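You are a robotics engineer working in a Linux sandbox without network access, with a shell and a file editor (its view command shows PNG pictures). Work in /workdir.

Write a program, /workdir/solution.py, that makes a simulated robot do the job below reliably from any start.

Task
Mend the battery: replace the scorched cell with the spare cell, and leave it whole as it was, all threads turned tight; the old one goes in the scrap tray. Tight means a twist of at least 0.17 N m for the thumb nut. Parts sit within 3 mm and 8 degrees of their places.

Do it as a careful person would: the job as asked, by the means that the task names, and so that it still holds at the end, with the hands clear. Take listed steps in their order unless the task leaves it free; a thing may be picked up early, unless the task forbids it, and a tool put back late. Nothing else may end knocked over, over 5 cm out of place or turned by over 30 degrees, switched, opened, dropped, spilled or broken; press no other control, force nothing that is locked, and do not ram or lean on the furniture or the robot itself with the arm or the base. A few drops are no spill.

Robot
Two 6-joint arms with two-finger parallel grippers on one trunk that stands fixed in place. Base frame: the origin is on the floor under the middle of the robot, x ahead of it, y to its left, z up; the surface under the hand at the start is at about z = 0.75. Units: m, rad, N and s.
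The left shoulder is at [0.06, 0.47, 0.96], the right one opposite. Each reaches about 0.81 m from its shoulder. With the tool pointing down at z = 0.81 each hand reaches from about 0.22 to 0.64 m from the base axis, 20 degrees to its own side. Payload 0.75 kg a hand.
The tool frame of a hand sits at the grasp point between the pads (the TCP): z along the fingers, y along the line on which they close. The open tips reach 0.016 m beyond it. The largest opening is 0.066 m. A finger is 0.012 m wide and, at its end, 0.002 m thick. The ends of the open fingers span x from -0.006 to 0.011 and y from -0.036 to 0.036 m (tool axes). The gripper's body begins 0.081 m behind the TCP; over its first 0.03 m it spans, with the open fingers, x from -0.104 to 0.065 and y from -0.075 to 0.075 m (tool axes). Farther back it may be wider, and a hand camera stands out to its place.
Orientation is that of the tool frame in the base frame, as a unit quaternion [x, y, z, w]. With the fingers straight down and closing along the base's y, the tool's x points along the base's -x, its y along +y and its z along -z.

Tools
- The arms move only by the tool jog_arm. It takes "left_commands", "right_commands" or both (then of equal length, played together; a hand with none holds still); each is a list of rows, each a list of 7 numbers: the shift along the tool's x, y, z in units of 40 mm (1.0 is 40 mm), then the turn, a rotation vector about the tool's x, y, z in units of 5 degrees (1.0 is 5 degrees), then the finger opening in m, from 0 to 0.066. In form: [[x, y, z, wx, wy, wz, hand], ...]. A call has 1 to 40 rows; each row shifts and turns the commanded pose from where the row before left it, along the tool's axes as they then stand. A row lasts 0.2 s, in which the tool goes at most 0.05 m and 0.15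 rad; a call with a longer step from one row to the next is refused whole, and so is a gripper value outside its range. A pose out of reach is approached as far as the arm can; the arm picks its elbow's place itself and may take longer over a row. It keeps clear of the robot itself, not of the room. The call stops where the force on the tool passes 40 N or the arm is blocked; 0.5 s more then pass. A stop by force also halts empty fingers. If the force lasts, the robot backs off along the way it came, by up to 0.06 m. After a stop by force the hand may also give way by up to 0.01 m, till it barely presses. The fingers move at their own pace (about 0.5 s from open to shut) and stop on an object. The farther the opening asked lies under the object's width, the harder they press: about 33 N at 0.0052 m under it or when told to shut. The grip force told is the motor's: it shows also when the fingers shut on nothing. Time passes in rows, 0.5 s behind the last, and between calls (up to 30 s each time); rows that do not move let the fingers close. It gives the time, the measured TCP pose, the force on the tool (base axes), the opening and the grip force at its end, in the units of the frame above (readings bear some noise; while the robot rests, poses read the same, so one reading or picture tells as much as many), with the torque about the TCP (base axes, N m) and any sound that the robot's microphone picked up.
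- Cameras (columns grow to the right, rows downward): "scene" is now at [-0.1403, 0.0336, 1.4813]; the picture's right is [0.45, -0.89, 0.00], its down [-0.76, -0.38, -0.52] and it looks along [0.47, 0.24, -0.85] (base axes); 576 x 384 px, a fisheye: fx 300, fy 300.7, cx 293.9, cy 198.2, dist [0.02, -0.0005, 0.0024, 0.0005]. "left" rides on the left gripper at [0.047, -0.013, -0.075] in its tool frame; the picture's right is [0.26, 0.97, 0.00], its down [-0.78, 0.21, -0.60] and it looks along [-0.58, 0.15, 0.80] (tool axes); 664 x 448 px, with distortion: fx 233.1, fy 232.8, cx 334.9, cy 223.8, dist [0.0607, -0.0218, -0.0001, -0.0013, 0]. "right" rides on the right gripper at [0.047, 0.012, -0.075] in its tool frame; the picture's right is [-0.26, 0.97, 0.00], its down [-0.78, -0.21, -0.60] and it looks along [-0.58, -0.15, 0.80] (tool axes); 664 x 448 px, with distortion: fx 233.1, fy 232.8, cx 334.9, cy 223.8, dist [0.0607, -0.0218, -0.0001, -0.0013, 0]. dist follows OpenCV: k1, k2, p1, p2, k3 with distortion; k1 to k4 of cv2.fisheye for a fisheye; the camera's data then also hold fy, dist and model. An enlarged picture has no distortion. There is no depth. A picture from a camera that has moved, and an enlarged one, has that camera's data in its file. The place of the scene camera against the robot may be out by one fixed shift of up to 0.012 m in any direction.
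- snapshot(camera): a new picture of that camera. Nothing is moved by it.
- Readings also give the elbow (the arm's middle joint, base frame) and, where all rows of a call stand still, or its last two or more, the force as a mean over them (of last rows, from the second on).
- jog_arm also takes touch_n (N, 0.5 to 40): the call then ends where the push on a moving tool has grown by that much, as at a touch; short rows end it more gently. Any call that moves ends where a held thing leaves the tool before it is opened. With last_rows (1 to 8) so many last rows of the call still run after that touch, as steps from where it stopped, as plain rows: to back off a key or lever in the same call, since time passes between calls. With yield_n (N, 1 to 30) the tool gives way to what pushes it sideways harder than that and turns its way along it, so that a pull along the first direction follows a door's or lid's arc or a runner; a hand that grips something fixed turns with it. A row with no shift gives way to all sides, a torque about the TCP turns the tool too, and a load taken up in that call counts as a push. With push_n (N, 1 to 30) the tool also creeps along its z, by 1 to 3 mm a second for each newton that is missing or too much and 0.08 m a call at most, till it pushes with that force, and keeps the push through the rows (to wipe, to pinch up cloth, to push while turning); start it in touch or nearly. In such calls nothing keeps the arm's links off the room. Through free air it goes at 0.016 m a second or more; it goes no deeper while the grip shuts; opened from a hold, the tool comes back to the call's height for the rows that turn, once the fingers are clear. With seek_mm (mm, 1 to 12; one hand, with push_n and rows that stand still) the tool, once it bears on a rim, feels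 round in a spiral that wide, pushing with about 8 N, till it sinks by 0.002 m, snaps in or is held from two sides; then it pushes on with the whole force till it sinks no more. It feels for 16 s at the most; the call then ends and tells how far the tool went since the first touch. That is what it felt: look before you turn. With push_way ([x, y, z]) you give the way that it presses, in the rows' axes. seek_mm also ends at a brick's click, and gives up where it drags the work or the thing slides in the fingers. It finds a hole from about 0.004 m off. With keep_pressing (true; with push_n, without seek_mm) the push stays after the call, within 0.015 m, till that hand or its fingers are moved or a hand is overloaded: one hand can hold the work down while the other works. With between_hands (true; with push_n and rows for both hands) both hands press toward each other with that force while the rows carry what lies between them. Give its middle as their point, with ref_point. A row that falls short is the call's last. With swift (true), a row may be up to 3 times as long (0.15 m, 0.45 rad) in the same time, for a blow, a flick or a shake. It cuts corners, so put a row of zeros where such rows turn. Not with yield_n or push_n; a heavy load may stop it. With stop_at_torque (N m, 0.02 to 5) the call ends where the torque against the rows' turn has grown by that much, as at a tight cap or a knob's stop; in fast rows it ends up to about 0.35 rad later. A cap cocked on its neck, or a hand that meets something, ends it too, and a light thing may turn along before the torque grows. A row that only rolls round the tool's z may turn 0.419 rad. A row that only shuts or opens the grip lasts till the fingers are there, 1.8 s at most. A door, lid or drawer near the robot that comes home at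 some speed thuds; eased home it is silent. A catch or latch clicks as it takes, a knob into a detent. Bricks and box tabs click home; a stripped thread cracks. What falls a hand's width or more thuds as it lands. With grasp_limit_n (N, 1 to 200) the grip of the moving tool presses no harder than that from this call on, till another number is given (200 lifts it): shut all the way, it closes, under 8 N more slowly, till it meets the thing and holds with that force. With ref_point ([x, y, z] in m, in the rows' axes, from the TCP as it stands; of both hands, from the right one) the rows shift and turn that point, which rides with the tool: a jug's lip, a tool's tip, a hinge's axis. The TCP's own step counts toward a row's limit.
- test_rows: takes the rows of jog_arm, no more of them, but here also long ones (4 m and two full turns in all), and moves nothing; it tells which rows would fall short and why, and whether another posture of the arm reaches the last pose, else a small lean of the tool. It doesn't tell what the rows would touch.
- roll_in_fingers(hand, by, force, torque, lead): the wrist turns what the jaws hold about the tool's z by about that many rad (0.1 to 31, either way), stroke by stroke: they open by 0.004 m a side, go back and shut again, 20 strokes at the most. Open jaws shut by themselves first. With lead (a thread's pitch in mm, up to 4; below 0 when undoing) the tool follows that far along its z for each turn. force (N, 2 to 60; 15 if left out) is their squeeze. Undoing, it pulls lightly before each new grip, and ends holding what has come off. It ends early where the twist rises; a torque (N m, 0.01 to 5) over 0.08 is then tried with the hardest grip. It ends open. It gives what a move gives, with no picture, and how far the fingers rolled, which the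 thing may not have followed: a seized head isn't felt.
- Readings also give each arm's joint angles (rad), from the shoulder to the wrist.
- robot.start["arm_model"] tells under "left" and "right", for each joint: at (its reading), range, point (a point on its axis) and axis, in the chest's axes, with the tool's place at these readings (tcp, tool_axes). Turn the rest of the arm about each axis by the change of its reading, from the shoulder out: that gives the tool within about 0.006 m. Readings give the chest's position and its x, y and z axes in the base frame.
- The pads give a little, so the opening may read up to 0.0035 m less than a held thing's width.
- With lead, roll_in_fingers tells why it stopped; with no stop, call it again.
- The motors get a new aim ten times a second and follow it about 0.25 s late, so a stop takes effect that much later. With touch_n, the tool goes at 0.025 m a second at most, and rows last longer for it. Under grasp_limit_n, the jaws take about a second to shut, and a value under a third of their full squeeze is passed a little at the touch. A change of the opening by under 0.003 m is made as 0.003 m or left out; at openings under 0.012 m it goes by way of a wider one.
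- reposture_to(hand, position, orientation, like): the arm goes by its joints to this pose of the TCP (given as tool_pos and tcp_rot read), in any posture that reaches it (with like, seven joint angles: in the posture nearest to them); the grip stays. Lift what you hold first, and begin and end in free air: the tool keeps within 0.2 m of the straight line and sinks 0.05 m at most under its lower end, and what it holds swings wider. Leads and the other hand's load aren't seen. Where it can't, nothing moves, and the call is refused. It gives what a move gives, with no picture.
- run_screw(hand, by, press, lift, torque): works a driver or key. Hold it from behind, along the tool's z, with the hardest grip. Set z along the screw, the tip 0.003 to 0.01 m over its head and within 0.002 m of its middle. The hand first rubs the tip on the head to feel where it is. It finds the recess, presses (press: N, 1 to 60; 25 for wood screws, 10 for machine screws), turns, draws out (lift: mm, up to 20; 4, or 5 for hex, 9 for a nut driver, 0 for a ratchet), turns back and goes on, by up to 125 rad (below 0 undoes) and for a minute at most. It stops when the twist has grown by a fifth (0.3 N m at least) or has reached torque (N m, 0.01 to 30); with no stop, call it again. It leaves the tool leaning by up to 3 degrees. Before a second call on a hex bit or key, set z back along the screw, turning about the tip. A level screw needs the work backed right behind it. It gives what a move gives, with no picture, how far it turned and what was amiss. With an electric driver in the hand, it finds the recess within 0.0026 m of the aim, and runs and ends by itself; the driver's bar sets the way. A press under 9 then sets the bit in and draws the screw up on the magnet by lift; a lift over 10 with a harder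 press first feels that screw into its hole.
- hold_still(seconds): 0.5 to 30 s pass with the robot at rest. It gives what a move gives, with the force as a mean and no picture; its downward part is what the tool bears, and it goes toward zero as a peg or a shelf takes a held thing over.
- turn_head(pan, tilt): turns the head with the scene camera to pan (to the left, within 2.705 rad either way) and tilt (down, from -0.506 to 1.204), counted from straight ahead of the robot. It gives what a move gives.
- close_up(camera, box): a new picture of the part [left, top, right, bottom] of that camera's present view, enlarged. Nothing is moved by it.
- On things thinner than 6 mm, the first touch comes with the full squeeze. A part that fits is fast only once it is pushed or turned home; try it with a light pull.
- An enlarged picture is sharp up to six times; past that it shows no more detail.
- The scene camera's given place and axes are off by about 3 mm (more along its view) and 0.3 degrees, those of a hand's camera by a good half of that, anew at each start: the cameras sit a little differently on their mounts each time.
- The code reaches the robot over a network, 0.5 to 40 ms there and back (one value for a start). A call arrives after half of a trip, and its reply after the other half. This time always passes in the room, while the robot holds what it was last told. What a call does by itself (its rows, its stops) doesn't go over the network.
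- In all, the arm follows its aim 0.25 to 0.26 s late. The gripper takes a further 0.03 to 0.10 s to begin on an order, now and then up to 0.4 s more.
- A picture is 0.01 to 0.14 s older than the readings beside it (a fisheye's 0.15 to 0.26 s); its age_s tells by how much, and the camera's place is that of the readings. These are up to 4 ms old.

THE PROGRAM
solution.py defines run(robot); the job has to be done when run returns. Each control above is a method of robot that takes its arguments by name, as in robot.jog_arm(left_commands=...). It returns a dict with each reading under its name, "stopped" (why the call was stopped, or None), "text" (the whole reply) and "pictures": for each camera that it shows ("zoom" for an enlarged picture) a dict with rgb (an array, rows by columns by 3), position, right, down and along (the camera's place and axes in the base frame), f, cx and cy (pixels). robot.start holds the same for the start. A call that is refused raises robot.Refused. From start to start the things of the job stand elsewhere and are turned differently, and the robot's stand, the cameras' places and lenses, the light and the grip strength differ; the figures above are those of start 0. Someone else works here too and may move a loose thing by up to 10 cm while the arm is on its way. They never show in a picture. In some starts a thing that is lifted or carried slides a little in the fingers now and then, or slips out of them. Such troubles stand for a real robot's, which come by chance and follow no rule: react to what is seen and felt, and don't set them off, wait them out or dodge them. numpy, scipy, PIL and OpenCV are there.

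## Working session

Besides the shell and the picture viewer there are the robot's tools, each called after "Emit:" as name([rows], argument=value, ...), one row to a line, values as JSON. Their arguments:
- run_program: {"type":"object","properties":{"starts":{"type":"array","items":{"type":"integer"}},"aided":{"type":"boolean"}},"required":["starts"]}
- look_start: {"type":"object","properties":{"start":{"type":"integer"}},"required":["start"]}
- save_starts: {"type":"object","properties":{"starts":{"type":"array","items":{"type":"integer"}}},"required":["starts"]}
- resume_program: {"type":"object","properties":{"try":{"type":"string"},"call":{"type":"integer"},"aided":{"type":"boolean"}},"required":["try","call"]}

Start 0 reads:
time: 0.0
left_tool_pos: [0.2713, 0.1023, 1.0651]
left_tcp_rot: [0.001, 1.0, 0.006, -0.004]
left_contact_force: [0.0, -0.6, -0.3]
left_wrist_torque: [0.0, -0.04, 0.0]
left_finger_gap: 0.0659
left_grip_force: 0.2
left_joint angles: [1.049, 0.237, 0.0, 1.243, 0.0, 1.676, 1.047]
left_elbow: [0.1241, 0.359, 1.238]
right_tool_pos: [0.2663, -0.1149, 1.0881]
right_tcp_rot: [0.0, 1.0, -0.005, -0.003]
right_contact_force: [-0.2, 0.4, -0.3]
right_wrist_torque: [-0.05, 0.0, -0.02]
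right_finger_gap: 0.0659
right_grip_force: 0.1
right_joint angles: [1.044, 0.195, 0.0, 1.225, 0.002, 1.733, 1.044]
right_elbow: [0.1189, -0.369, 1.243]
chest position: [0.0, -0.0, 0.9601]
chest axes: [[1.0, -0.0002, 0.0], [0.0002, 1.0, 0.0], [0.0, 0.0, 1.0]]
head pan, tilt: [0.468, 1.019]
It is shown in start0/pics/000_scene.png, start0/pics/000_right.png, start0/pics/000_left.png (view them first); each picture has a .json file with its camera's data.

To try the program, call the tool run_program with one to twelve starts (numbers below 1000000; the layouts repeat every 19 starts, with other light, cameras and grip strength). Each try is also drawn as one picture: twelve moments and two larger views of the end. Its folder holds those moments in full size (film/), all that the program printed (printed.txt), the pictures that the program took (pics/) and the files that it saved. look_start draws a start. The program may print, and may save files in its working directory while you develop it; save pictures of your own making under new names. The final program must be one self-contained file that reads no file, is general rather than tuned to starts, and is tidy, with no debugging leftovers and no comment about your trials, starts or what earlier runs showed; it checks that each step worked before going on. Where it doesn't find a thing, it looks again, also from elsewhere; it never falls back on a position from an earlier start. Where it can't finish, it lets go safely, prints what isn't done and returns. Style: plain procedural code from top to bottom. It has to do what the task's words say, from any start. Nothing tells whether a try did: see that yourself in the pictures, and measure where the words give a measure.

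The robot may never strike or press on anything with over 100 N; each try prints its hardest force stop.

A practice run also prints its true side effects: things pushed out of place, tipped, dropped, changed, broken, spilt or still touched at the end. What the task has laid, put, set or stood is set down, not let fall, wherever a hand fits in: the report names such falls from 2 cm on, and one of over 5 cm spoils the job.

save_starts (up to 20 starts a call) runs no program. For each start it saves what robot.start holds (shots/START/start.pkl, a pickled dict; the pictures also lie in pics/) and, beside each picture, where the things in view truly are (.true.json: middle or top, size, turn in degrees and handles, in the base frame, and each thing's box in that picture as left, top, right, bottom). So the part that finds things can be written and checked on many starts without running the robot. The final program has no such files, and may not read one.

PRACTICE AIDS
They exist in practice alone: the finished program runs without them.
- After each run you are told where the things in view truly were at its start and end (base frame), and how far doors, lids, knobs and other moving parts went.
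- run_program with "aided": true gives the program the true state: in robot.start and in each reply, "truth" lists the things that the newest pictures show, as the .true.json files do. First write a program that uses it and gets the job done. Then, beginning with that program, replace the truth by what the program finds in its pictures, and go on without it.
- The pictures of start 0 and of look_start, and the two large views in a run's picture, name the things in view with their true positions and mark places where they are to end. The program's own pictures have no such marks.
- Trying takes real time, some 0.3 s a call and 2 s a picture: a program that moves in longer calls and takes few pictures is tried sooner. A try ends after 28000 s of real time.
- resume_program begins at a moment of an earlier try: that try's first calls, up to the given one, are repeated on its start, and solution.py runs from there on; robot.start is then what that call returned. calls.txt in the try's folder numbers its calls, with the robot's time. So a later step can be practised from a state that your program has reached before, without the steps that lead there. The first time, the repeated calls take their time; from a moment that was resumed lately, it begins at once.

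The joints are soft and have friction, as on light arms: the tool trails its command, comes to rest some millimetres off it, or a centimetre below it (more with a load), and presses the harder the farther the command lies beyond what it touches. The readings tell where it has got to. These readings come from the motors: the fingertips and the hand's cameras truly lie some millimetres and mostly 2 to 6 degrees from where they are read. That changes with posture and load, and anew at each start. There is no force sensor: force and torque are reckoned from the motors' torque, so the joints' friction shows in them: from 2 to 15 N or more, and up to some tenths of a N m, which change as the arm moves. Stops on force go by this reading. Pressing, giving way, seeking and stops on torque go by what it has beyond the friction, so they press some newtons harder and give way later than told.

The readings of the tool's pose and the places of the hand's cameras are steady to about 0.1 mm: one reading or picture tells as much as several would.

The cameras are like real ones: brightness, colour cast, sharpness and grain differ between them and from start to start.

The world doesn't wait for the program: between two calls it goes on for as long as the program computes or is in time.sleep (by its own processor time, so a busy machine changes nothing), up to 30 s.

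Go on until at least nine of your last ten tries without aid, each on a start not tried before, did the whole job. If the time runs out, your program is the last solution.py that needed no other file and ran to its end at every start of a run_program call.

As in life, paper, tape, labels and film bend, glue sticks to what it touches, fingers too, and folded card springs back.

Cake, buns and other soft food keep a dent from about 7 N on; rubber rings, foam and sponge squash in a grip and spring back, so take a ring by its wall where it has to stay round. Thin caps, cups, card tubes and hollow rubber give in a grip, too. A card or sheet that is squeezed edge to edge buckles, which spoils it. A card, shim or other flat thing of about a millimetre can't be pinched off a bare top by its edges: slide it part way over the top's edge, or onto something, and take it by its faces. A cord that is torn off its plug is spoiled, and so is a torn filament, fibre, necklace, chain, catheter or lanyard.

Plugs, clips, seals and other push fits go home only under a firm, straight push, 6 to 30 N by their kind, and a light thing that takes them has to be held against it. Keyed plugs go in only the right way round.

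```bash
cd /workdir; ls -laR . | head -50; for f in start0/pics/*.json; do echo $f; cat $f; echo; done; nproc; free -g; python3 -c "import sys, numpy, scipy, cv2, PIL; print(sys.version, numpy.__version__, scipy.__version__, cv2.__version__, PIL.__version__)"; pip list 2>/dev/null
```

```text
.:
total 16
drwxr-xr-x  4 agent agent 4096 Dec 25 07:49 .
drwxr-xr-x 22 root  root  4096 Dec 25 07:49 ..
drwxr-xr-x  2 agent agent 4096 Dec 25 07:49 pics
drwxr-xr-x  3 agent agent 4096 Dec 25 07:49 start0

./pics:
total 8
drwxr-xr-x 2 agent agent 4096 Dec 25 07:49 .
drwxr-xr-x 4 agent agent 4096 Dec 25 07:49 ..

./start0:
total 12
drwxr-xr-x 3 agent agent 4096 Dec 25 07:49 .
drwxr-xr-x 4 agent agent 4096 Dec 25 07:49 ..
drwxr-xr-x 2 agent agent 4096 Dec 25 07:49 pics

./start0/pics:
total 1172
drwxr-xr-x 2 agent agent   4096 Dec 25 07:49 .
drwxr-xr-x 3 agent agent   4096 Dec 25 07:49 ..
-rw-r--r-- 1 agent agent    275 Jan  1  1970 000_left.json
-rw-r--r-- 1 agent agent 396728 Jan  1  1970 000_left.png
-rw-r--r-- 1 agent agent    276 Jan  1  1970 000_right.json
-rw-r--r-- 1 agent agent 436732 Jan  1  1970 000_right.png
-rw-r--r-- 1 agent agent    273 Jan  1  1970 000_scene.json
-rw-r--r-- 1 agent agent 341959 Jan  1  1970 000_scene.png
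start0/pics/000_left.json
{"position": [0.2247, 0.0877, 1.1404], "right": [-0.2546, 0.967, 0.0136], "down": [0.7799, 0.197, 0.594], "along": [0.5717, 0.1619, -0.8043], "f": 233.1, "cx": 334.9, "cy": 223.8, "fy": 232.8, "dist": [0.0607, -0.0218, -0.0001, -0.0013, 0], "model": "radial", "age_s": 0.029}
start0/pics/000_right.json
{"position": [0.2198, -0.1016, 1.1644], "right": [0.2565, 0.9665, -0.011], "down": [0.7792, -0.2, 0.594], "along": [0.5718, -0.1609, -0.8045], "f": 233.1, "cx": 334.9, "cy": 223.8, "fy": 232.8, "dist": [0.0607, -0.0218, -0.0001, -0.0013, 0], "model": "radial", "age_s": 0.021}
start0/pics/000_scene.json
{"position": [-0.1403, 0.0336, 1.4813], "right": [0.4502, -0.8929, 0.0], "down": [-0.7606, -0.3835, -0.5239], "along": [0.4678, 0.2359, -0.8518], "f": 300.0, "cx": 293.9, "cy": 198.2, "fy": 300.7, "dist": [0.02, -0.0005, 0.0024, 0.0005], "model": "fisheye", "age_s": 0.177}
2
               total        used        free      shared  buff/cache   available
Mem:               3           0           3           0           0           3
Swap:              0           0           0
3.13.15 (main, Aug  5 2026, 12:25:43) [GCC 15.3.0] 2.3.5 1.16.1 4.12.0 12.3.0
```

View /workdir/start0/pics/000_scene.png

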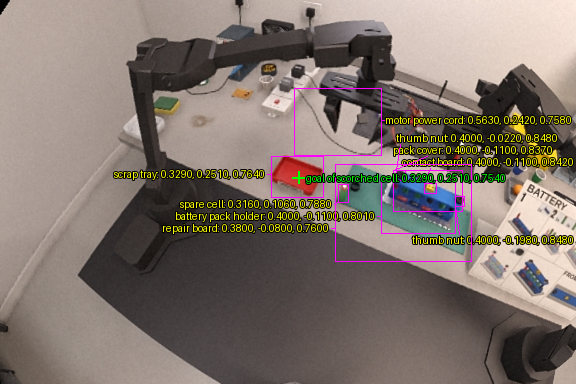

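View /workdir/start0/pics/000_left.png

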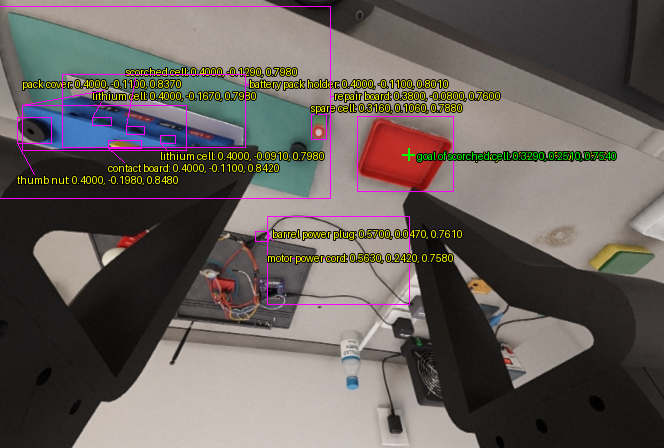

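View /workdir/start0/pics/000_right.png

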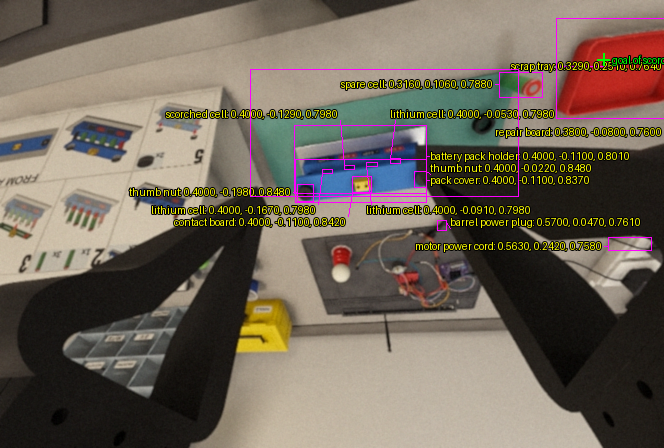

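Emit:
save_starts(starts=[0,1,2,3,4,5,6,7,8,9,10,11,12,13,14,15,16,17,18])

```text
shots/0: start.pkl, pics/000_scene.true.json, pics/000_right.true.json, pics/000_left.true.json
shots/1: start.pkl, pics/000_scene.true.json, pics/000_right.true.json, pics/000_left.true.json
shots/2: start.pkl, pics/000_scene.true.json, pics/000_right.true.json, pics/000_left.true.json
shots/3: start.pkl, pics/000_scene.true.json, pics/000_right.true.json, pics/000_left.true.json
shots/4: start.pkl, pics/000_scene.true.json, pics/000_right.true.json, pics/000_left.true.json
shots/5: start.pkl, pics/000_scene.true.json, pics/000_right.true.json, pics/000_left.true.json
shots/6: start.pkl, pics/000_scene.true.json, pics/000_right.true.json, pics/000_left.true.json
shots/7: start.pkl, pics/000_scene.true.json, pics/000_right.true.json, pics/000_left.true.json
shots/8: start.pkl, pics/000_scene.true.json, pics/000_right.true.json, pics/000_left.true.json
shots/9: start.pkl, pics/000_scene.true.json, pics/000_right.true.json, pics/000_left.true.json
shots/10: start.pkl, pics/000_scene.true.json, pics/000_right.true.json, pics/000_left.true.json
shots/11: start.pkl, pics/000_scene.true.json, pics/000_right.true.json, pics/000_left.true.json
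shots/12: start.pkl, pics/000_scene.true.json, pics/000_right.true.json, pics/000_left.true.json
shots/13: start.pkl, pics/000_scene.true.json, pics/000_right.true.json, pics/000_left.true.json
shots/14: start.pkl, pics/000_scene.true.json, pics/000_right.true.json, pics/000_left.true.json
shots/15: start.pkl, pics/000_scene.true.json, pics/000_right.true.json, pics/000_left.true.json
shots/16: start.pkl, pics/000_scene.true.json, pics/000_right.true.json, pics/000_left.true.json
shots/17: start.pkl, pics/000_scene.true.json, pics/000_right.true.json, pics/000_left.true.json
shots/18: start.pkl, pics/000_scene.true.json, pics/000_right.true.json, pics/000_left.true.json
```

```bash
cd /workdir; ls shots/0 shots/0/pics; cat shots/0/pics/000_right.true.json; echo; python3 -c "
import pickle
d=pickle.load(open('shots/0/start.pkl','rb'))
for k,v in d.items():
    if k=='pictures':
        for c,p in v.items():
            print(c,{a:(b.shape if hasattr(b,'shape') else b) for a,b in p.items()})
    else: print(k,':',v)
"
```

```text
shots/0:
pics
start.pkl

shots/0/pics:
000_left.json
000_left.png
000_left.true.json
000_right.json
000_right.png
000_right.true.json
000_scene.json
000_scene.png
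000_scene.true.json
{"time_s": 0.0, "things": [{"name": "lithium cell", "centre": [0.4, -0.053, 0.798], "size": [0.018, 0.018, 0.065], "yaw": -90.0, "tilt": 0, "foot_top_z": [0.766, 0.831], "box": [390, 158, 400, 163]}, {"name": "lithium cell", "centre": [0.4, -0.091, 0.798], "size": [0.018, 0.018, 0.065], "yaw": -90.0, "tilt": 180, "foot_top_z": [0.766, 0.831], "box": [366, 162, 377, 166]}, {"name": "spare cell", "centre": [0.316, 0.106, 0.788], "size": [0.018, 0.018, 0.065], "yaw": -173.0, "tilt": 0, "foot_top_z": [0.756, 0.821], "box": [499, 72, 542, 97]}, {"name": "lithium cell", "centre": [0.4, -0.167, 0.798], "size": [0.018, 0.018, 0.065], "yaw": -90.0, "tilt": 180, "foot_top_z": [0.766, 0.831], "box": [322, 169, 332, 173]}, {"name": "contact board", "centre": [0.4, -0.11, 0.842], "size": [0.196, 0.03, 0.022], "yaw": -90.0, "tilt": 0, "foot_top_z": [0.831, 0.853], "box": [352, 176, 371, 192]}, {"name": "pack cover", "centre": [0.4, -0.11, 0.837], "size": [0.202, 0.044, 0.008], "yaw": -90.0, "tilt": 0, "foot_top_z": [0.833, 0.841], "box": [295, 159, 426, 202]}, {"name": "thumb nut", "centre": [0.4, -0.022, 0.848], "size": [0.025, 0.025, 0.013], "yaw": -90.0, "tilt": 0, "foot_top_z": [0.841, 0.854], "box": [414, 171, 426, 187]}, {"name": "thumb nut", "centre": [0.4, -0.198, 0.848], "size": [0.025, 0.025, 0.013], "yaw": -90.0, "tilt": 0, "foot_top_z": [0.841, 0.854], "box": [297, 184, 313, 201]}, {"name": "scorched cell", "centre": [0.4, -0.129, 0.798], "size": [0.018, 0.018, 0.065], "yaw": -90.0, "tilt": 0, "foot_top_z": [0.766, 0.831], "box": [344, 165, 354, 169]}, {"name": "scrap", "top": [0.329, 0.251, 0.754], "size": [0.124, 0.084], "yaw": -89.0}, {"name": "battery pack holder", "centre": [0.4, -0.11, 0.801], "size": [0.22, 0.084, 0.091], "yaw": -90.0, "tilt": 0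, "foot_top_z": [0.756, 0.847], "box": [294, 125, 426, 193]}, {"name": "scrap tray", "centre": [0.329, 0.251, 0.764], "size": [0.13, 0.09, 0.028], "yaw": -89.0, "tilt": 0, "foot_top_z": [0.75, 0.778], "box": [556, 18, 683, 118]}, {"name": "repair board", "centre": [0.38, -0.08, 0.76], "size": [0.4, 0.15, 0.02], "yaw": -90.0, "tilt": 0, "foot_top_z": [0.75, 0.77], "box": [250, 69, 518, 196]}, {"name": "barrel power plug", "centre": [0.57, 0.047, 0.761], "size": [0.01, 0.01, 0.042], "yaw": -124.0, "tilt": 88, "foot_top_z": [0.755, 0.767], "box": [437, 220, 446, 230]}, {"name": "motor power cord", "centre": [0.563, 0.242, 0.758], "corners": [[0.647, 0.418, 0.803], [0.647, 0.418, 0.803], [0.511, 0.093, 0.752], [0.551, 0.06, 0.762]], "top_z": 0.803, "box": [608, 237, 651, 250]}]}
stopped : None
text : time: 0.0
left_tool_pos: [0.2713, 0.1023, 1.0651]
left_tcp_rot: [0.001, 1.0, 0.006, -0.004]
left_contact_force: [0.0, -0.6, -0.3]
left_wrist_torque: [0.0, -0.04, 0.0]
left_finger_gap: 0.0659
left_grip_force: 0.2
left_joint angles: [1.049, 0.237, 0.0, 1.243, 0.0, 1.676, 1.047]
left_elbow: [0.1241, 0.359, 1.238]
right_tool_pos: [0.2663, -0.1149, 1.0881]
right_tcp_rot: [0.0, 1.0, -0.005, -0.003]
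right_contact_force: [-0.2, 0.4, -0.3]
right_wrist_torque: [-0.05, 0.0, -0.02]
right_finger_gap: 0.0659
right_grip_force: 0.1
right_joint angles: [1.044, 0.195, 0.0, 1.225, 0.002, 1.733, 1.044]
right_elbow: [0.1189, -0.369, 1.243]
chest position: [0.0, -0.0, 0.9601]
chest axes: [[1.0, -0.0002, 0.0], [0.0002, 1.0, 0.0], [0.0, 0.0, 1.0]]
head pan, tilt: [0.468, 1.019]
time : 0.0
left_tool_pos : [0.2713, 0.1023, 1.0651]
left_tcp_rot : [0.001, 1.0, 0.006, -0.004]
left_contact_force : [0.0, -0.6, -0.3]
left_wrist_torque : [0.0, -0.04, 0.0]
left_finger_gap : 0.0659
left_grip_force : 0.2
left_joint angles : [1.049, 0.237, 0.0, 1.243, 0.0, 1.676, 1.047]
left_elbow : [0.1241, 0.359, 1.238]
right_tool_pos : [0.2663, -0.1149, 1.0881]
right_tcp_rot : [0.0, 1.0, -0.005, -0.003]
right_contact_force : [-0.2, 0.4, -0.3]
right_wrist_torque : [-0.05, 0.0, -0.02]
right_finger_gap : 0.0659
right_grip_force : 0.1
right_joint angles : [1.044, 0.195, 0.0, 1.225, 0.002, 1.733, 1.044]
right_elbow : [0.1189, -0.369, 1.243]
chest position : [0.0, -0.0, 0.9601]
chest axes : [[1.0, -0.0002, 0.0], [0.0002, 1.0, 0.0], [0.0, 0.0, 1.0]]
head pan, tilt : [0.468, 1.019]
scene {'position': (3,), 'right': (3,), 'down': (3,), 'along': (3,), 'f': 300.0, 'cx': 293.9, 'cy': 198.2, 'fy': 300.7, 'dist': (4,), 'model': 'fisheye', 'age_s': 0.177, 'rgb': (384, 576, 3)}
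right {'position': (3,), 'right': (3,), 'down': (3,), 'along': (3,), 'f': 233.1, 'cx': 334.9, 'cy': 223.8, 'fy': 232.8, 'dist': (5,), 'model': 'radial', 'age_s': 0.021, 'rgb': (448, 664, 3)}
left {'position': (3,), 'right': (3,), 'down': (3,), 'along': (3,), 'f': 233.1, 'cx': 334.9, 'cy': 223.8, 'fy': 232.8, 'dist': (5,), 'model': 'radial', 'age_s': 0.029, 'rgb': (448, 664, 3)}
arm_model : {'left': {'at': [1.04929, 0.23702, 0.0, 1.24285, 0.00017, 1.67621, 1.04755], 'range': [[-3.05433, 3.05433], [-1.81514, 1.22173], [0.0, 0.0], [0.03491, 3.10669], [-3.05433, 3.05433], [-1.8326, 2.19911], [-3.05433, 3.05433]], 'point': [[0.06, 0.47, -0.048], [0.06, 0.47, 0.0], [0.06, 0.47, 0.0], [0.1239, 0.3587, 0.2776], [0.2232, 0.186, 0.2958], [0.2728, 0.0997, 0.3048], [0.272, 0.101, 0.2001]], 'axis': [[0.0, 0.0, -1.0], [0.8671, 0.4982, 0.0], [0.0, 0.0, 0.0], [0.8671, 0.4982, 0.0], [-0.4961, 0.8635, -0.0908], [0.8671, 0.4982, -0.0001], [0.0074, -0.0126, 0.9999]], 'slides': [False, False, False, False, False, False, False], 'tcp': [0.2714, 0.1022, 0.1051], 'tool_axes': [[-1.0, 0.0009, 0.0066], [0.001, 0.9999, 0.0126], [-0.0066, 0.0126, -0.9999]]}, 'right': {'at': [1.04388, 0.19495, 0.0, 1.22505, 0.00087, 1.73346, 1.04318], 'range': [[-3.05433, 3.05433], [-1.81514, 1.22173], [0.0, 0.0], [0.03491, 3.10669], [-3.05433, 3.05433], [-1.8326, 2.19911], [-3.05433, 3.05433]], 'point': [[0.06, -0.47, -0.0481], [0.06, -0.47, 0.0], [0.06, -0.47, 0.0], [0.1186, -0.3693, 0.2828], [0.218, -0.1984, 0.3128], [0.2677, -0.1129, 0.3279], [0.267, -0.1139, 0.2231]], 'axis': [[0.0, 0.0, 1.0], [-0.8644, 0.5029, 0.0], [0.0, 0.0, 0.0], [-0.8644, 0.5029, 0.0], [0.4971, 0.8546, 0.1502], [-0.8644, 0.5027, 0.0009], [-0.0067, -0.0097, -0.9999]], 'slides': [False, False, False, False, False, False, False], 'tcp': [0.2665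, -0.1149, 0.1281], 'tool_axes': [[-1.0, -0.0001, 0.0059], [-0.0001, 1.0, -0.0097], [-0.0059, -0.0097, -0.9999]]}}
```

```bash
cd /workdir; python3 -c "
import json,glob,pickle
for s in range(19):
    th={}
    allt=[]
    for c in ['scene','left','right']:
        for t in json.load(open(f'shots/{s}/pics/000_{c}.true.json'))['things']:
            k=(t['name'],tuple(t.get('centre',t.get('top'))))
            th[k]=t
    d=pickle.load(open(f'shots/{s}/start.pkl','rb'))
    print('--',s,d['left_tool_pos'],d['right_tool_pos'],d['head pan, tilt'],d['chest position'], d['pictures']['scene']['position'])
    for k in sorted(th):
        t=th[k]
        if t['name'] in ('motor power cord','barrel power plug','scrap'): continue
        print('   ',t['name'],k[1],t.get('size'),t.get('yaw'),t.get('tilt'))
"
```

```text
-- 0 [0.2713, 0.1023, 1.0651] [0.2663, -0.1149, 1.0881] [0.468, 1.019] [0.0, -0.0, 0.9601] [-0.1403  0.0336  1.4813]
    battery pack holder (0.4, -0.11, 0.801) [0.22, 0.084, 0.091] -90.0 0
    contact board (0.4, -0.11, 0.842) [0.196, 0.03, 0.022] -90.0 0
    lithium cell (0.4, -0.167, 0.798) [0.018, 0.018, 0.065] -90.0 180
    lithium cell (0.4, -0.091, 0.798) [0.018, 0.018, 0.065] -90.0 180
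    lithium cell (0.4, -0.053, 0.798) [0.018, 0.018, 0.065] -90.0 0
    pack cover (0.4, -0.11, 0.837) [0.202, 0.044, 0.008] -90.0 0
    repair board (0.38, -0.08, 0.76) [0.4, 0.15, 0.02] -90.0 0
    scorched cell (0.4, -0.129, 0.798) [0.018, 0.018, 0.065] -90.0 0
    scrap tray (0.329, 0.251, 0.764) [0.13, 0.09, 0.028] -89.0 0
    spare cell (0.316, 0.106, 0.788) [0.018, 0.018, 0.065] -173.0 0
    thumb nut (0.4, -0.198, 0.848) [0.025, 0.025, 0.013] -90.0 0
    thumb nut (0.4, -0.022, 0.848) [0.025, 0.025, 0.013] -90.0 0
-- 1 [0.3275, 0.135, 1.0114] [0.2629, -0.1223, 1.0793] [-0.033, 1.201] [-0.0001, -0.0, 0.9601] [-0.1467 -0.002   1.469 ]
    barrel power jack (0.546, 0.079, 0.76) [0.014, 0.012, 0.037] -124.0 88
    battery pack holder (0.35, -0.06, 0.801) [0.22, 0.084, 0.091] -90.0 0
    brown extension wire (0.585, 0.081, 0.76) None None None
    contact board (0.35, -0.06, 0.842) [0.196, 0.03, 0.022] -90.0 0
    orange extension wire (0.584, 0.083, 0.76) None None None
    pack cover (0.35, -0.06, 0.837) [0.202, 0.044, 0.008] -90.0 0
    red spare wire (0.58, 0.084, 0.759) None None None
    repair board (0.33, -0.03, 0.76) [0.4, 0.15, 0.02] -90.0 0
    scrap tray (0.348, 0.28, 0.764) [0.13, 0.09, 0.028] -78.0 0
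    spare cell (0.27, -0.058, 0.788) [0.018, 0.018, 0.065] -102.0 0
    taped wire joint (0.541, 0.046, 0.755) [0.04, 0.017, 0.007] -104.0 0
    thumb nut (0.35, -0.148, 0.848) [0.025, 0.025, 0.013] -90.0 0
    thumb nut (0.35, 0.028, 0.848) [0.025, 0.025, 0.013] -90.0 0
-- 2 [0.312, 0.1673, 1.1096] [0.3351, -0.114, 0.9847] [-0.112, 1.075] [0.0, 0.0, 0.9601] [-0.1369 -0.0078  1.4772]
    battery pack holder (0.45, -0.06, 0.801) [0.22, 0.084, 0.091] -90.0 0
    battery pack leaflet (0.429, -0.467, 0.883) [0.42, 0.193, 0.265] -96.0 0
    contact board (0.45, -0.06, 0.842) [0.196, 0.03, 0.022] -90.0 0
    lithium cell (0.45, -0.117, 0.798) [0.018, 0.018, 0.065] -90.0 180
    lithium cell (0.45, -0.041, 0.798) [0.018, 0.018, 0.065] -90.0 180
    lithium cell (0.45, -0.003, 0.798) [0.018, 0.018, 0.065] -90.0 0
    pack cover (0.45, -0.06, 0.837) [0.202, 0.044, 0.008] -90.0 0
    repair board (0.43, -0.03, 0.76) [0.4, 0.15, 0.02] -90.0 0
    scorched cell (0.45, -0.079, 0.798) [0.018, 0.018, 0.065] -90.0 0
    scrap tray (0.375, 0.27, 0.764) [0.13, 0.09, 0.028] -96.0 0
    small plastic cup (0.687, -0.13, 0.774) [0.05, 0.05, 0.045] -90.0 180
    spare cell (0.452, 0.113, 0.788) [0.018, 0.018, 0.065] 120.0 0
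    table tennis ball (0.687, -0.13, 0.816) [0.04, 0.04, 0.04] -90.0 0
    thumb nut (0.45, -0.148, 0.848) [0.025, 0.025, 0.013] -90.0 0
    thumb nut (0.45, 0.028, 0.848) [0.025, 0.025, 0.013] -90.0 0
-- 3 [0.329, 0.1307, 0.9844] [0.3168, -0.159, 1.0841] [0.607, 1.04] [-0.0001, 0.0001, 0.9602] [-0.147   0.0418  1.4796]
    barrel power jack (0.596, 0.079, 0.76) [0.014, 0.012, 0.037] -124.0 88
    battery pack holder (0.4, -0.06, 0.801) [0.22, 0.084, 0.091] -90.0 0
    contact board (0.4, -0.06, 0.842) [0.196, 0.03, 0.022] -90.0 0
    lithium cell (0.4, -0.117, 0.798) [0.018, 0.018, 0.065] -90.0 180
    lithium cell (0.4, -0.041, 0.798) [0.018, 0.018, 0.065] -90.0 180
    lithium cell (0.4, -0.003, 0.798) [0.018, 0.018, 0.065] -90.0 0
    pack cover (0.4, -0.06, 0.837) [0.202, 0.044, 0.008] -90.0 0
    repair board (0.38, -0.03, 0.76) [0.4, 0.15, 0.02] -90.0 0
    scorched cell (0.4, -0.079, 0.798) [0.018, 0.018, 0.065] -90.0 0
    scrap tray (0.384, 0.299, 0.764) [0.13, 0.09, 0.028] -81.0 0
    spare cell (0.329, -0.061, 0.788) [0.018, 0.018, 0.065] -70.0 0
    taped wire joint (0.591, 0.046, 0.755) [0.04, 0.017, 0.007] -104.0 0
    thumb nut (0.4, -0.148, 0.848) [0.025, 0.025, 0.013] -90.0 0
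    thumb nut (0.4, 0.028, 0.848) [0.025, 0.025, 0.013] -90.0 0
-- 4 [0.3136, 0.166, 1.0901] [0.3376, -0.1059, 0.9849] [-0.072, 0.927] [-0.0, -0.0001, 0.9601] [-0.126  -0.0058  1.4884]
    barrel power jack (0.546, 0.079, 0.76) [0.014, 0.012, 0.037] -124.0 88
    battery pack holder (0.35, -0.06, 0.801) [0.22, 0.084, 0.091] -90.0 0
    contact board (0.35, -0.06, 0.842) [0.196, 0.03, 0.022] -90.0 0
    pack cover (0.35, -0.06, 0.837) [0.202, 0.044, 0.008] -90.0 0
    repair board (0.33, -0.03, 0.76) [0.4, 0.15, 0.02] -90.0 0
    scrap tray (0.276, 0.273, 0.764) [0.13, 0.09, 0.028] -103.0 0
    small plastic cup (0.587, -0.13, 0.774) [0.05, 0.05, 0.045] -90.0 180
    spare cell (0.307, 0.08, 0.788) [0.018, 0.018, 0.065] -179.0 0
    table tennis ball (0.587, -0.13, 0.816) [0.04, 0.04, 0.04] -90.0 0
    taped wire joint (0.541, 0.046, 0.755) [0.04, 0.017, 0.007] -104.0 0
    thumb nut (0.35, -0.148, 0.848) [0.025, 0.025, 0.013] -90.0 0
    thumb nut (0.35, 0.028, 0.848) [0.025, 0.025, 0.013] -90.0 0
    white return wire (0.588, -0.023, 0.754) None None None
    yellow link wire (0.581, -0.044, 0.755) None None None
-- 5 [0.3876, 0.1579, 0.9841] [0.3418, -0.0918, 1.0149] [-0.161, 0.492] [-0.0, 0.0001, 0.96] [-0.1067 -0.0163  1.5288]
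    barrel power jack (0.646, 0.079, 0.76) [0.014, 0.012, 0.037] -124.0 88
    battery pack holder (0.45, -0.06, 0.801) [0.22, 0.084, 0.091] -90.0 0
    contact board (0.45, -0.06, 0.842) [0.196, 0.03, 0.022] -90.0 0
    lithium cell (0.45, -0.117, 0.798) [0.018, 0.018, 0.065] -90.0 180
    lithium cell (0.45, -0.041, 0.798) [0.018, 0.018, 0.065] -90.0 180
    lithium cell (0.45, -0.003, 0.798) [0.018, 0.018, 0.065] -90.0 0
    pack cover (0.45, -0.06, 0.837) [0.202, 0.044, 0.008] -90.0 0
    repair board (0.43, -0.03, 0.76) [0.4, 0.15, 0.02] -90.0 0
    scorched cell (0.45, -0.079, 0.798) [0.018, 0.018, 0.065] -90.0 0
    scrap tray (0.397, 0.284, 0.764) [0.13, 0.09, 0.028] -99.0 0
    spare cell (0.462, 0.115, 0.788) [0.018, 0.018, 0.065] -81.0 0
    thumb nut (0.45, -0.148, 0.848) [0.025, 0.025, 0.013] -90.0 0
    thumb nut (0.45, 0.028, 0.848) [0.025, 0.025, 0.013] -90.0 0
-- 6 [0.3532, 0.0248, 1.0038] [0.3834, -0.3646, 1.0744] [-0.419, 1.201] [-0.0, 0.0001, 0.9599] [-0.152  -0.0245  1.469 ]
    barrel power jack (0.546, -0.021, 0.76) [0.014, 0.012, 0.037] -124.0 88
    battery pack holder (0.35, -0.16, 0.801) [0.22, 0.084, 0.091] -90.0 0
    battery pack leaflet (0.312, -0.584, 0.883) [0.42, 0.193, 0.265] -83.0 0
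    contact board (0.35, -0.16, 0.842) [0.196, 0.03, 0.022] -90.0 0
    orange extension wire (0.584, -0.017, 0.76) None None None
    pack cover (0.35, -0.16, 0.837) [0.202, 0.044, 0.008] -90.0 0
    red spare wire (0.58, -0.016, 0.759) None None None
    repair board (0.33, -0.13, 0.76) [0.4, 0.15, 0.02] -90.0 0
    scrap tray (0.331, 0.215, 0.764) [0.13, 0.09, 0.028] -77.0 0
    spare cell (0.419, -0.296, 0.782) [0.018, 0.018, 0.065] -159.0 0
    spare wire connector (0.543, -0.039, 0.753) [0.014, 0.002, 0.002] -149.0 0
    taped wire joint (0.541, -0.054, 0.755) [0.04, 0.017, 0.007] -104.0 0
    thumb nut (0.35, -0.248, 0.848) [0.025, 0.025, 0.013] -90.0 0
    thumb nut (0.35, -0.072, 0.848) [0.025, 0.025, 0.013] -90.0 0
-- 7 [0.4216, 0.298, 1.021] [0.3459, -0.0745, 0.9841] [0.096, 0.689] [0.0001, 0.0001, 0.9599] [-0.1128  0.0091  1.5093]
    battery pack holder (0.45, -0.01, 0.801) [0.22, 0.084, 0.091] -90.0 0
    bench power switch (0.625, 0.55, 0.781) None None None
    contact board (0.45, -0.01, 0.842) [0.196, 0.03, 0.022] -90.0 0
    lithium cell (0.45, -0.067, 0.798) [0.018, 0.018, 0.065] -90.0 180
    pack cover (0.45, -0.01, 0.837) [0.202, 0.044, 0.008] -90.0 0
    repair board (0.43, 0.02, 0.76) [0.4, 0.15, 0.02] -90.0 0
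    scorched cell (0.45, -0.029, 0.798) [0.018, 0.018, 0.065] -90.0 0
    scrap tray (0.391, 0.352, 0.764) [0.13, 0.09, 0.028] -121.0 0
    small plastic cup (0.687, -0.08, 0.774) [0.05, 0.05, 0.045] -90.0 180
    spare cell (0.549, 0.19, 0.761) [0.018, 0.018, 0.065] -93.0 86
    table tennis ball (0.687, -0.08, 0.816) [0.04, 0.04, 0.04] -90.0 0
    thumb nut (0.45, -0.098, 0.848) [0.025, 0.025, 0.013] -90.0 0
    thumb nut (0.45, 0.078, 0.848) [0.025, 0.025, 0.013] -90.0 0
    yellow link wire (0.681, 0.006, 0.755) None None None
-- 8 [0.306, 0.1797, 1.0797] [0.3491, -0.0584, 1.0054] [0.623, 0.553] [0.0001, -0.0001, 0.96] [-0.1258  0.0583  1.5226]
    battery pack holder (0.4, -0.01, 0.801) [0.22, 0.084, 0.091] -90.0 0
    contact board (0.4, -0.01, 0.842) [0.196, 0.03, 0.022] -90.0 0
    lithium cell (0.4, -0.067, 0.798) [0.018, 0.018, 0.065] -90.0 180
    pack cover (0.4, -0.01, 0.837) [0.202, 0.044, 0.008] -90.0 0
    repair board (0.38, 0.02, 0.76) [0.4, 0.15, 0.02] -90.0 0
    scorched cell (0.4, -0.029, 0.798) [0.018, 0.018, 0.065] -90.0 0
    scrap tray (0.331, 0.344, 0.764) [0.13, 0.09, 0.028] -78.0 0
    small plastic cup (0.637, -0.08, 0.774) [0.05, 0.05, 0.045] -90.0 180
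    spare cell (0.317, 0.079, 0.788) [0.018, 0.018, 0.065] 47.0 0
    table tennis ball (0.637, -0.08, 0.816) [0.04, 0.04, 0.04] -90.0 0
    taped wire joint (0.591, 0.096, 0.755) [0.04, 0.017, 0.007] -104.0 0
    thumb nut (0.4, -0.098, 0.848) [0.025, 0.025, 0.013] -90.0 0
    thumb nut (0.4, 0.078, 0.848) [0.025, 0.025, 0.013] -90.0 0
    yellow link wire (0.631, 0.006, 0.755) None None None
-- 9 [0.3186, 0.1541, 1.0488] [0.3252, -0.1404, 1.058] [0.195, 1.201] [0.0001, 0.0, 0.9598] [-0.1479  0.0117  1.469 ]
    barrel power jack (0.596, 0.079, 0.76) [0.014, 0.012, 0.037] -124.0 88
    battery pack holder (0.4, -0.06, 0.801) [0.22, 0.084, 0.091] -90.0 0
    battery pack leaflet (0.376, -0.497, 0.883) [0.42, 0.193, 0.265] -94.0 0
    contact board (0.4, -0.06, 0.842) [0.196, 0.03, 0.022] -90.0 0
    pack cover (0.4, -0.06, 0.837) [0.202, 0.044, 0.008] -90.0 0
    repair board (0.38, -0.03, 0.76) [0.4, 0.15, 0.02] -90.0 0
    scrap tray (0.366, 0.267, 0.764) [0.13, 0.09, 0.028] -91.0 0
    small plastic cup (0.637, -0.13, 0.774) [0.05, 0.05, 0.045] -90.0 180
    spare cell (0.265, 0.065, 0.759) [0.018, 0.018, 0.065] 91.0 90
    table tennis ball (0.637, -0.13, 0.816) [0.04, 0.04, 0.04] -90.0 0
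    taped wire joint (0.591, 0.046, 0.755) [0.04, 0.017, 0.007] -104.0 0
    thumb nut (0.4, -0.148, 0.848) [0.025, 0.025, 0.013] -90.0 0
    thumb nut (0.4, 0.028, 0.848) [0.025, 0.025, 0.013] -90.0 0
-- 10 [0.3259, 0.1402, 1.0544] [0.2601, -0.129, 1.0838] [0.531, 0.833] [-0.0, 0.0, 0.96] [-0.1318  0.0441  1.4964]
    battery pack holder (0.45, -0.11, 0.801) [0.22, 0.084, 0.091] -90.0 0
    contact board (0.45, -0.11, 0.842) [0.196, 0.03, 0.022] -90.0 0
    lithium cell (0.45, -0.167, 0.798) [0.018, 0.018, 0.065] -90.0 180
    lithium cell (0.45, -0.091, 0.798) [0.018, 0.018, 0.065] -90.0 180
    lithium cell (0.45, -0.053, 0.798) [0.018, 0.018, 0.065] -90.0 0
    pack cover (0.45, -0.11, 0.837) [0.202, 0.044, 0.008] -90.0 0
    repair board (0.43, -0.08, 0.76) [0.4, 0.15, 0.02] -90.0 0
    scorched cell (0.45, -0.129, 0.798) [0.018, 0.018, 0.065] -90.0 0
    scrap tray (0.403, 0.262, 0.764) [0.13, 0.09, 0.028] -96.0 0
    spare cell (0.464, 0.154, 0.759) [0.018, 0.018, 0.065] 180.0 90
    thumb nut (0.45, -0.198, 0.848) [0.025, 0.025, 0.013] -90.0 0
    thumb nut (0.45, -0.022, 0.848) [0.025, 0.025, 0.013] -90.0 0
-- 11 [0.287, 0.0417, 1.0479] [0.2849, -0.2106, 1.1151] [-0.197, 0.489] [-0.0001, 0.0001, 0.96] [-0.1072 -0.0199  1.5291]
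    battery pack holder (0.45, -0.16, 0.801) [0.22, 0.084, 0.091] -90.0 0
    contact board (0.45, -0.16, 0.842) [0.196, 0.03, 0.022] -90.0 0
    lithium cell (0.45, -0.217, 0.798) [0.018, 0.018, 0.065] -90.0 180
    lithium cell (0.45, -0.141, 0.798) [0.018, 0.018, 0.065] -90.0 180
    pack cover (0.45, -0.16, 0.837) [0.202, 0.044, 0.008] -90.0 0
    repair board (0.43, -0.13, 0.76) [0.4, 0.15, 0.02] -90.0 0
    scorched cell (0.45, -0.179, 0.798) [0.018, 0.018, 0.065] -90.0 0
    scrap tray (0.423, 0.178, 0.764) [0.13, 0.09, 0.028] -82.0 0
    spare cell (0.383, -0.206, 0.788) [0.018, 0.018, 0.065] 141.0 0
    thumb nut (0.45, -0.248, 0.848) [0.025, 0.025, 0.013] -90.0 0
    thumb nut (0.45, -0.072, 0.848) [0.025, 0.025, 0.013] -90.0 0
-- 12 [0.2725, 0.1002, 1.066] [0.3797, -0.174, 0.9855] [0.138, 0.805] [-0.0001, 0.0001, 0.9602] [-0.1191  0.0122  1.4988]
    barrel power jack (0.546, 0.029, 0.76) [0.014, 0.012, 0.037] -124.0 89
    battery pack holder (0.35, -0.11, 0.801) [0.22, 0.084, 0.091] -90.0 0
    contact board (0.35, -0.11, 0.842) [0.196, 0.03, 0.022] -90.0 0
    pack cover (0.35, -0.11, 0.837) [0.202, 0.044, 0.008] -90.0 0
    repair board (0.33, -0.08, 0.76) [0.4, 0.15, 0.02] -90.0 0
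    scrap tray (0.319, 0.231, 0.764) [0.13, 0.09, 0.028] -57.0 0
    small plastic cup (0.587, -0.18, 0.774) [0.05, 0.05, 0.045] -90.0 180
    spare cell (0.448, 0.082, 0.761) [0.018, 0.018, 0.065] -96.0 87
    table tennis ball (0.587, -0.18, 0.816) [0.04, 0.04, 0.04] -90.0 0
    taped wire joint (0.541, -0.004, 0.755) [0.04, 0.017, 0.007] -104.0 0
    thumb nut (0.35, -0.198, 0.848) [0.025, 0.025, 0.013] -90.0 0
    thumb nut (0.35, -0.022, 0.848) [0.025, 0.025, 0.013] -90.0 0
    white return wire (0.588, -0.073, 0.754) None None None
    yellow link wire (0.581, -0.094, 0.755) None None None
-- 13 [0.3534, 0.0094, 0.983] [0.3166, -0.2736, 1.0713] [0.094, 1.18] [0.0001, -0.0, 0.96] [-0.1454  0.0059  1.4702]
    barrel power jack (0.596, -0.071, 0.76) [0.014, 0.012, 0.037] -124.0 88
    battery pack holder (0.4, -0.21, 0.801) [0.22, 0.084, 0.091] -90.0 0
    brown extension wire (0.635, -0.069, 0.76) None None None
    contact board (0.4, -0.21, 0.842) [0.196, 0.03, 0.022] -90.0 0
    orange extension wire (0.634, -0.067, 0.76) None None None
    pack cover (0.4, -0.21, 0.837) [0.202, 0.044, 0.008] -90.0 0
    red spare wire (0.63, -0.066, 0.759) None None None
    repair board (0.38, -0.18, 0.76) [0.4, 0.15, 0.02] -90.0 0
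    scrap tray (0.398, 0.142, 0.764) [0.13, 0.09, 0.028] -85.0 0
    spare cell (0.432, -0.04, 0.788) [0.018, 0.018, 0.065] -29.0 0
    taped wire joint (0.591, -0.104, 0.755) [0.04, 0.017, 0.007] -104.0 0
    thumb nut (0.4, -0.298, 0.848) [0.025, 0.025, 0.013] -90.0 0
    thumb nut (0.4, -0.122, 0.848) [0.025, 0.025, 0.013] -90.0 0
-- 14 [0.3421, 0.0916, 0.9849] [0.3598, -0.2137, 1.062] [-0.531, 1.201] [-0.0001, 0.0001, 0.96] [-0.155  -0.0305  1.469 ]
    barrel power jack (0.596, -0.021, 0.76) [0.014, 0.012, 0.037] -124.0 88
    battery pack holder (0.4, -0.16, 0.801) [0.22, 0.084, 0.091] -90.0 0
    contact board (0.4, -0.16, 0.842) [0.196, 0.03, 0.022] -90.0 0
    lithium cell (0.4, -0.141, 0.798) [0.018, 0.018, 0.065] -90.0 180
    pack cover (0.4, -0.16, 0.837) [0.202, 0.044, 0.008] -90.0 0
    red spare wire (0.63, -0.016, 0.759) None None None
    repair board (0.38, -0.13, 0.76) [0.4, 0.15, 0.02] -90.0 0
    scorched cell (0.4, -0.179, 0.798) [0.018, 0.018, 0.065] -90.0 0
    scrap tray (0.352, 0.167, 0.764) [0.13, 0.09, 0.028] -69.0 0
    spare cell (0.366, -0.012, 0.788) [0.018, 0.018, 0.065] 66.0 0
    table tennis ball (0.637, -0.23, 0.816) [0.04, 0.04, 0.04] -90.0 0
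    thumb nut (0.4, -0.248, 0.848) [0.025, 0.025, 0.013] -90.0 0
    thumb nut (0.4, -0.072, 0.848) [0.025, 0.025, 0.013] -90.0 0
-- 15 [0.3512, 0.0442, 0.9831] [0.3412, -0.2419, 1.083] [0.255, 0.976] [-0.0001, 0.0, 0.9601] [-0.1316  0.0197  1.4845]
    barrel power jack (0.546, -0.021, 0.76) [0.014, 0.012, 0.037] -125.0 88
    battery pack holder (0.35, -0.16, 0.801) [0.22, 0.084, 0.091] -90.0 0
    brown extension wire (0.585, -0.019, 0.76) None None None
    contact board (0.35, -0.16, 0.842) [0.196, 0.03, 0.022] -90.0 0
    orange extension wire (0.584, -0.017, 0.76) None None None
    pack cover (0.35, -0.16, 0.837) [0.202, 0.044, 0.008] -90.0 0
    red spare wire (0.579, -0.016, 0.759) None None None
    repair board (0.33, -0.13, 0.76) [0.4, 0.15, 0.02] -90.0 0
    scrap tray (0.252, 0.208, 0.764) [0.13, 0.09, 0.028] -76.0 0
    spare cell (0.451, -0.023, 0.759) [0.018, 0.018, 0.065] -91.0 90
    taped wire joint (0.541, -0.054, 0.755) [0.04, 0.017, 0.007] -104.0 0
    thumb nut (0.35, -0.248, 0.848) [0.025, 0.025, 0.013] -90.0 0
    thumb nut (0.35, -0.072, 0.848) [0.025, 0.025, 0.013] -90.0 0
-- 16 [0.3449, 0.0789, 1.0189] [0.3098, -0.1719, 1.1016] [0.445, 0.939] [0.0001, 0.0001, 0.9601] [-0.1344  0.0346  1.4875]
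    barrel power jack (0.646, -0.021, 0.76) [0.014, 0.012, 0.037] -124.0 88
    battery pack holder (0.45, -0.16, 0.801) [0.22, 0.084, 0.091] -90.0 0
    contact board (0.45, -0.16, 0.842) [0.196, 0.03, 0.022] -90.0 0
    lithium cell (0.45, -0.217, 0.798) [0.018, 0.018, 0.065] -90.0 180
    lithium cell (0.45, -0.141, 0.798) [0.018, 0.018, 0.065] -90.0 180
    lithium cell (0.45, -0.103, 0.798) [0.018, 0.018, 0.065] -90.0 0
    pack cover (0.45, -0.16, 0.837) [0.202, 0.044, 0.008] -90.0 0
    repair board (0.43, -0.13, 0.76) [0.4, 0.15, 0.02] -90.0 0
    scorched cell (0.45, -0.179, 0.798) [0.018, 0.018, 0.065] -90.0 0
    scrap tray (0.393, 0.189, 0.764) [0.13, 0.09, 0.028] -73.0 0
    spare cell (0.461, 0.045, 0.788) [0.018, 0.018, 0.065] -17.0 0
    thumb nut (0.45, -0.248, 0.848) [0.025, 0.025, 0.013] -90.0 0
    thumb nut (0.45, -0.072, 0.848) [0.025, 0.025, 0.013] -90.0 0
-- 17 [0.3373, 0.108, 1.0174] [0.314, -0.7285, 0.9939] [0.155, 0.672] [-0.0, -0.0001, 0.96] [-0.1128  0.0147  1.511 ]
    battery pack holder (0.5, -0.11, 0.801) [0.22, 0.084, 0.091] -90.0 0
    battery pack leaflet (0.484, -0.579, 0.883) [0.42, 0.193, 0.265] -91.0 0
    cleaning cloth (0.45, -0.918, 0.753) None None None
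    contact board (0.5, -0.11, 0.842) [0.196, 0.03, 0.022] -90.0 0
    pack cover (0.5, -0.11, 0.837) [0.202, 0.044, 0.008] -90.0 0
    repair board (0.48, -0.08, 0.76) [0.4, 0.15, 0.02] -90.0 0
    scrap tray (0.476, 0.214, 0.764) [0.13, 0.09, 0.028] -79.0 0
    spare cell (0.39, 0.052, 0.782) [0.018, 0.018, 0.065] -13.0 0
    thumb nut (0.5, -0.198, 0.848) [0.025, 0.025, 0.013] -90.0 0
    thumb nut (0.5, -0.022, 0.848) [0.025, 0.025, 0.013] -90.0 0
-- 18 [0.3289, 0.1302, 1.0126] [0.2685, -0.1093, 1.0804] [-0.017, 1.201] [0.0, -0.0001, 0.96] [-1.468e-01 -1.100e-03  1.469e+00]
    barrel power jack (0.646, 0.029, 0.76) [0.014, 0.012, 0.037] -124.0 88
    battery pack holder (0.45, -0.11, 0.801) [0.22, 0.084, 0.091] -90.0 0
    contact board (0.45, -0.11, 0.842) [0.196, 0.03, 0.022] -90.0 0
    lithium cell (0.45, -0.167, 0.798) [0.018, 0.018, 0.065] -90.0 180
    lithium cell (0.45, -0.091, 0.798) [0.018, 0.018, 0.065] -90.0 180
    lithium cell (0.45, -0.053, 0.798) [0.018, 0.018, 0.065] -90.0 0
    pack cover (0.45, -0.11, 0.837) [0.202, 0.044, 0.008] -90.0 0
    repair board (0.43, -0.08, 0.76) [0.4, 0.15, 0.02] -90.0 0
    scorched cell (0.45, -0.129, 0.798) [0.018, 0.018, 0.065] -90.0 0
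    scrap tray (0.453, 0.252, 0.764) [0.13, 0.09, 0.028] -86.0 0
    spare cell (0.389, 0.035, 0.788) [0.018, 0.018, 0.065] 174.0 0
    thumb nut (0.45, -0.198, 0.848) [0.025, 0.025, 0.013] -90.0 0
    thumb nut (0.45, -0.022, 0.848) [0.025, 0.025, 0.013] -90.0 0
```

```bash
cd /workdir; python3 -c "
import cv2,numpy as np
ims=[cv2.imread(f'shots/{s}/pics/000_scene.png') for s in range(19)]
print([i.shape for i in ims])
ims=[cv2.resize(i,(576,384)) for i in ims]
ims.append(ims[0]*0)
for k in range(2):
    sub=ims[k*9:k*9+9]
    m=np.vstack([np.hstack(sub[r*3:r*3+3]) for r in range(3)])
    cv2.imwrite(f'pics/scenes{k}.png',m)
"
```

```text
[(384, 576, 3), (384, 576, 3), (384, 576, 3), (384, 576, 3), (384, 576, 3), (384, 576, 3), (384, 576, 3), (384, 576, 3), (384, 576, 3), (384, 576, 3), (384, 576, 3), (384, 576, 3), (384, 576, 3), (384, 576, 3), (384, 576, 3), (384, 576, 3), (384, 576, 3), (384, 576, 3), (384, 576, 3)]
```

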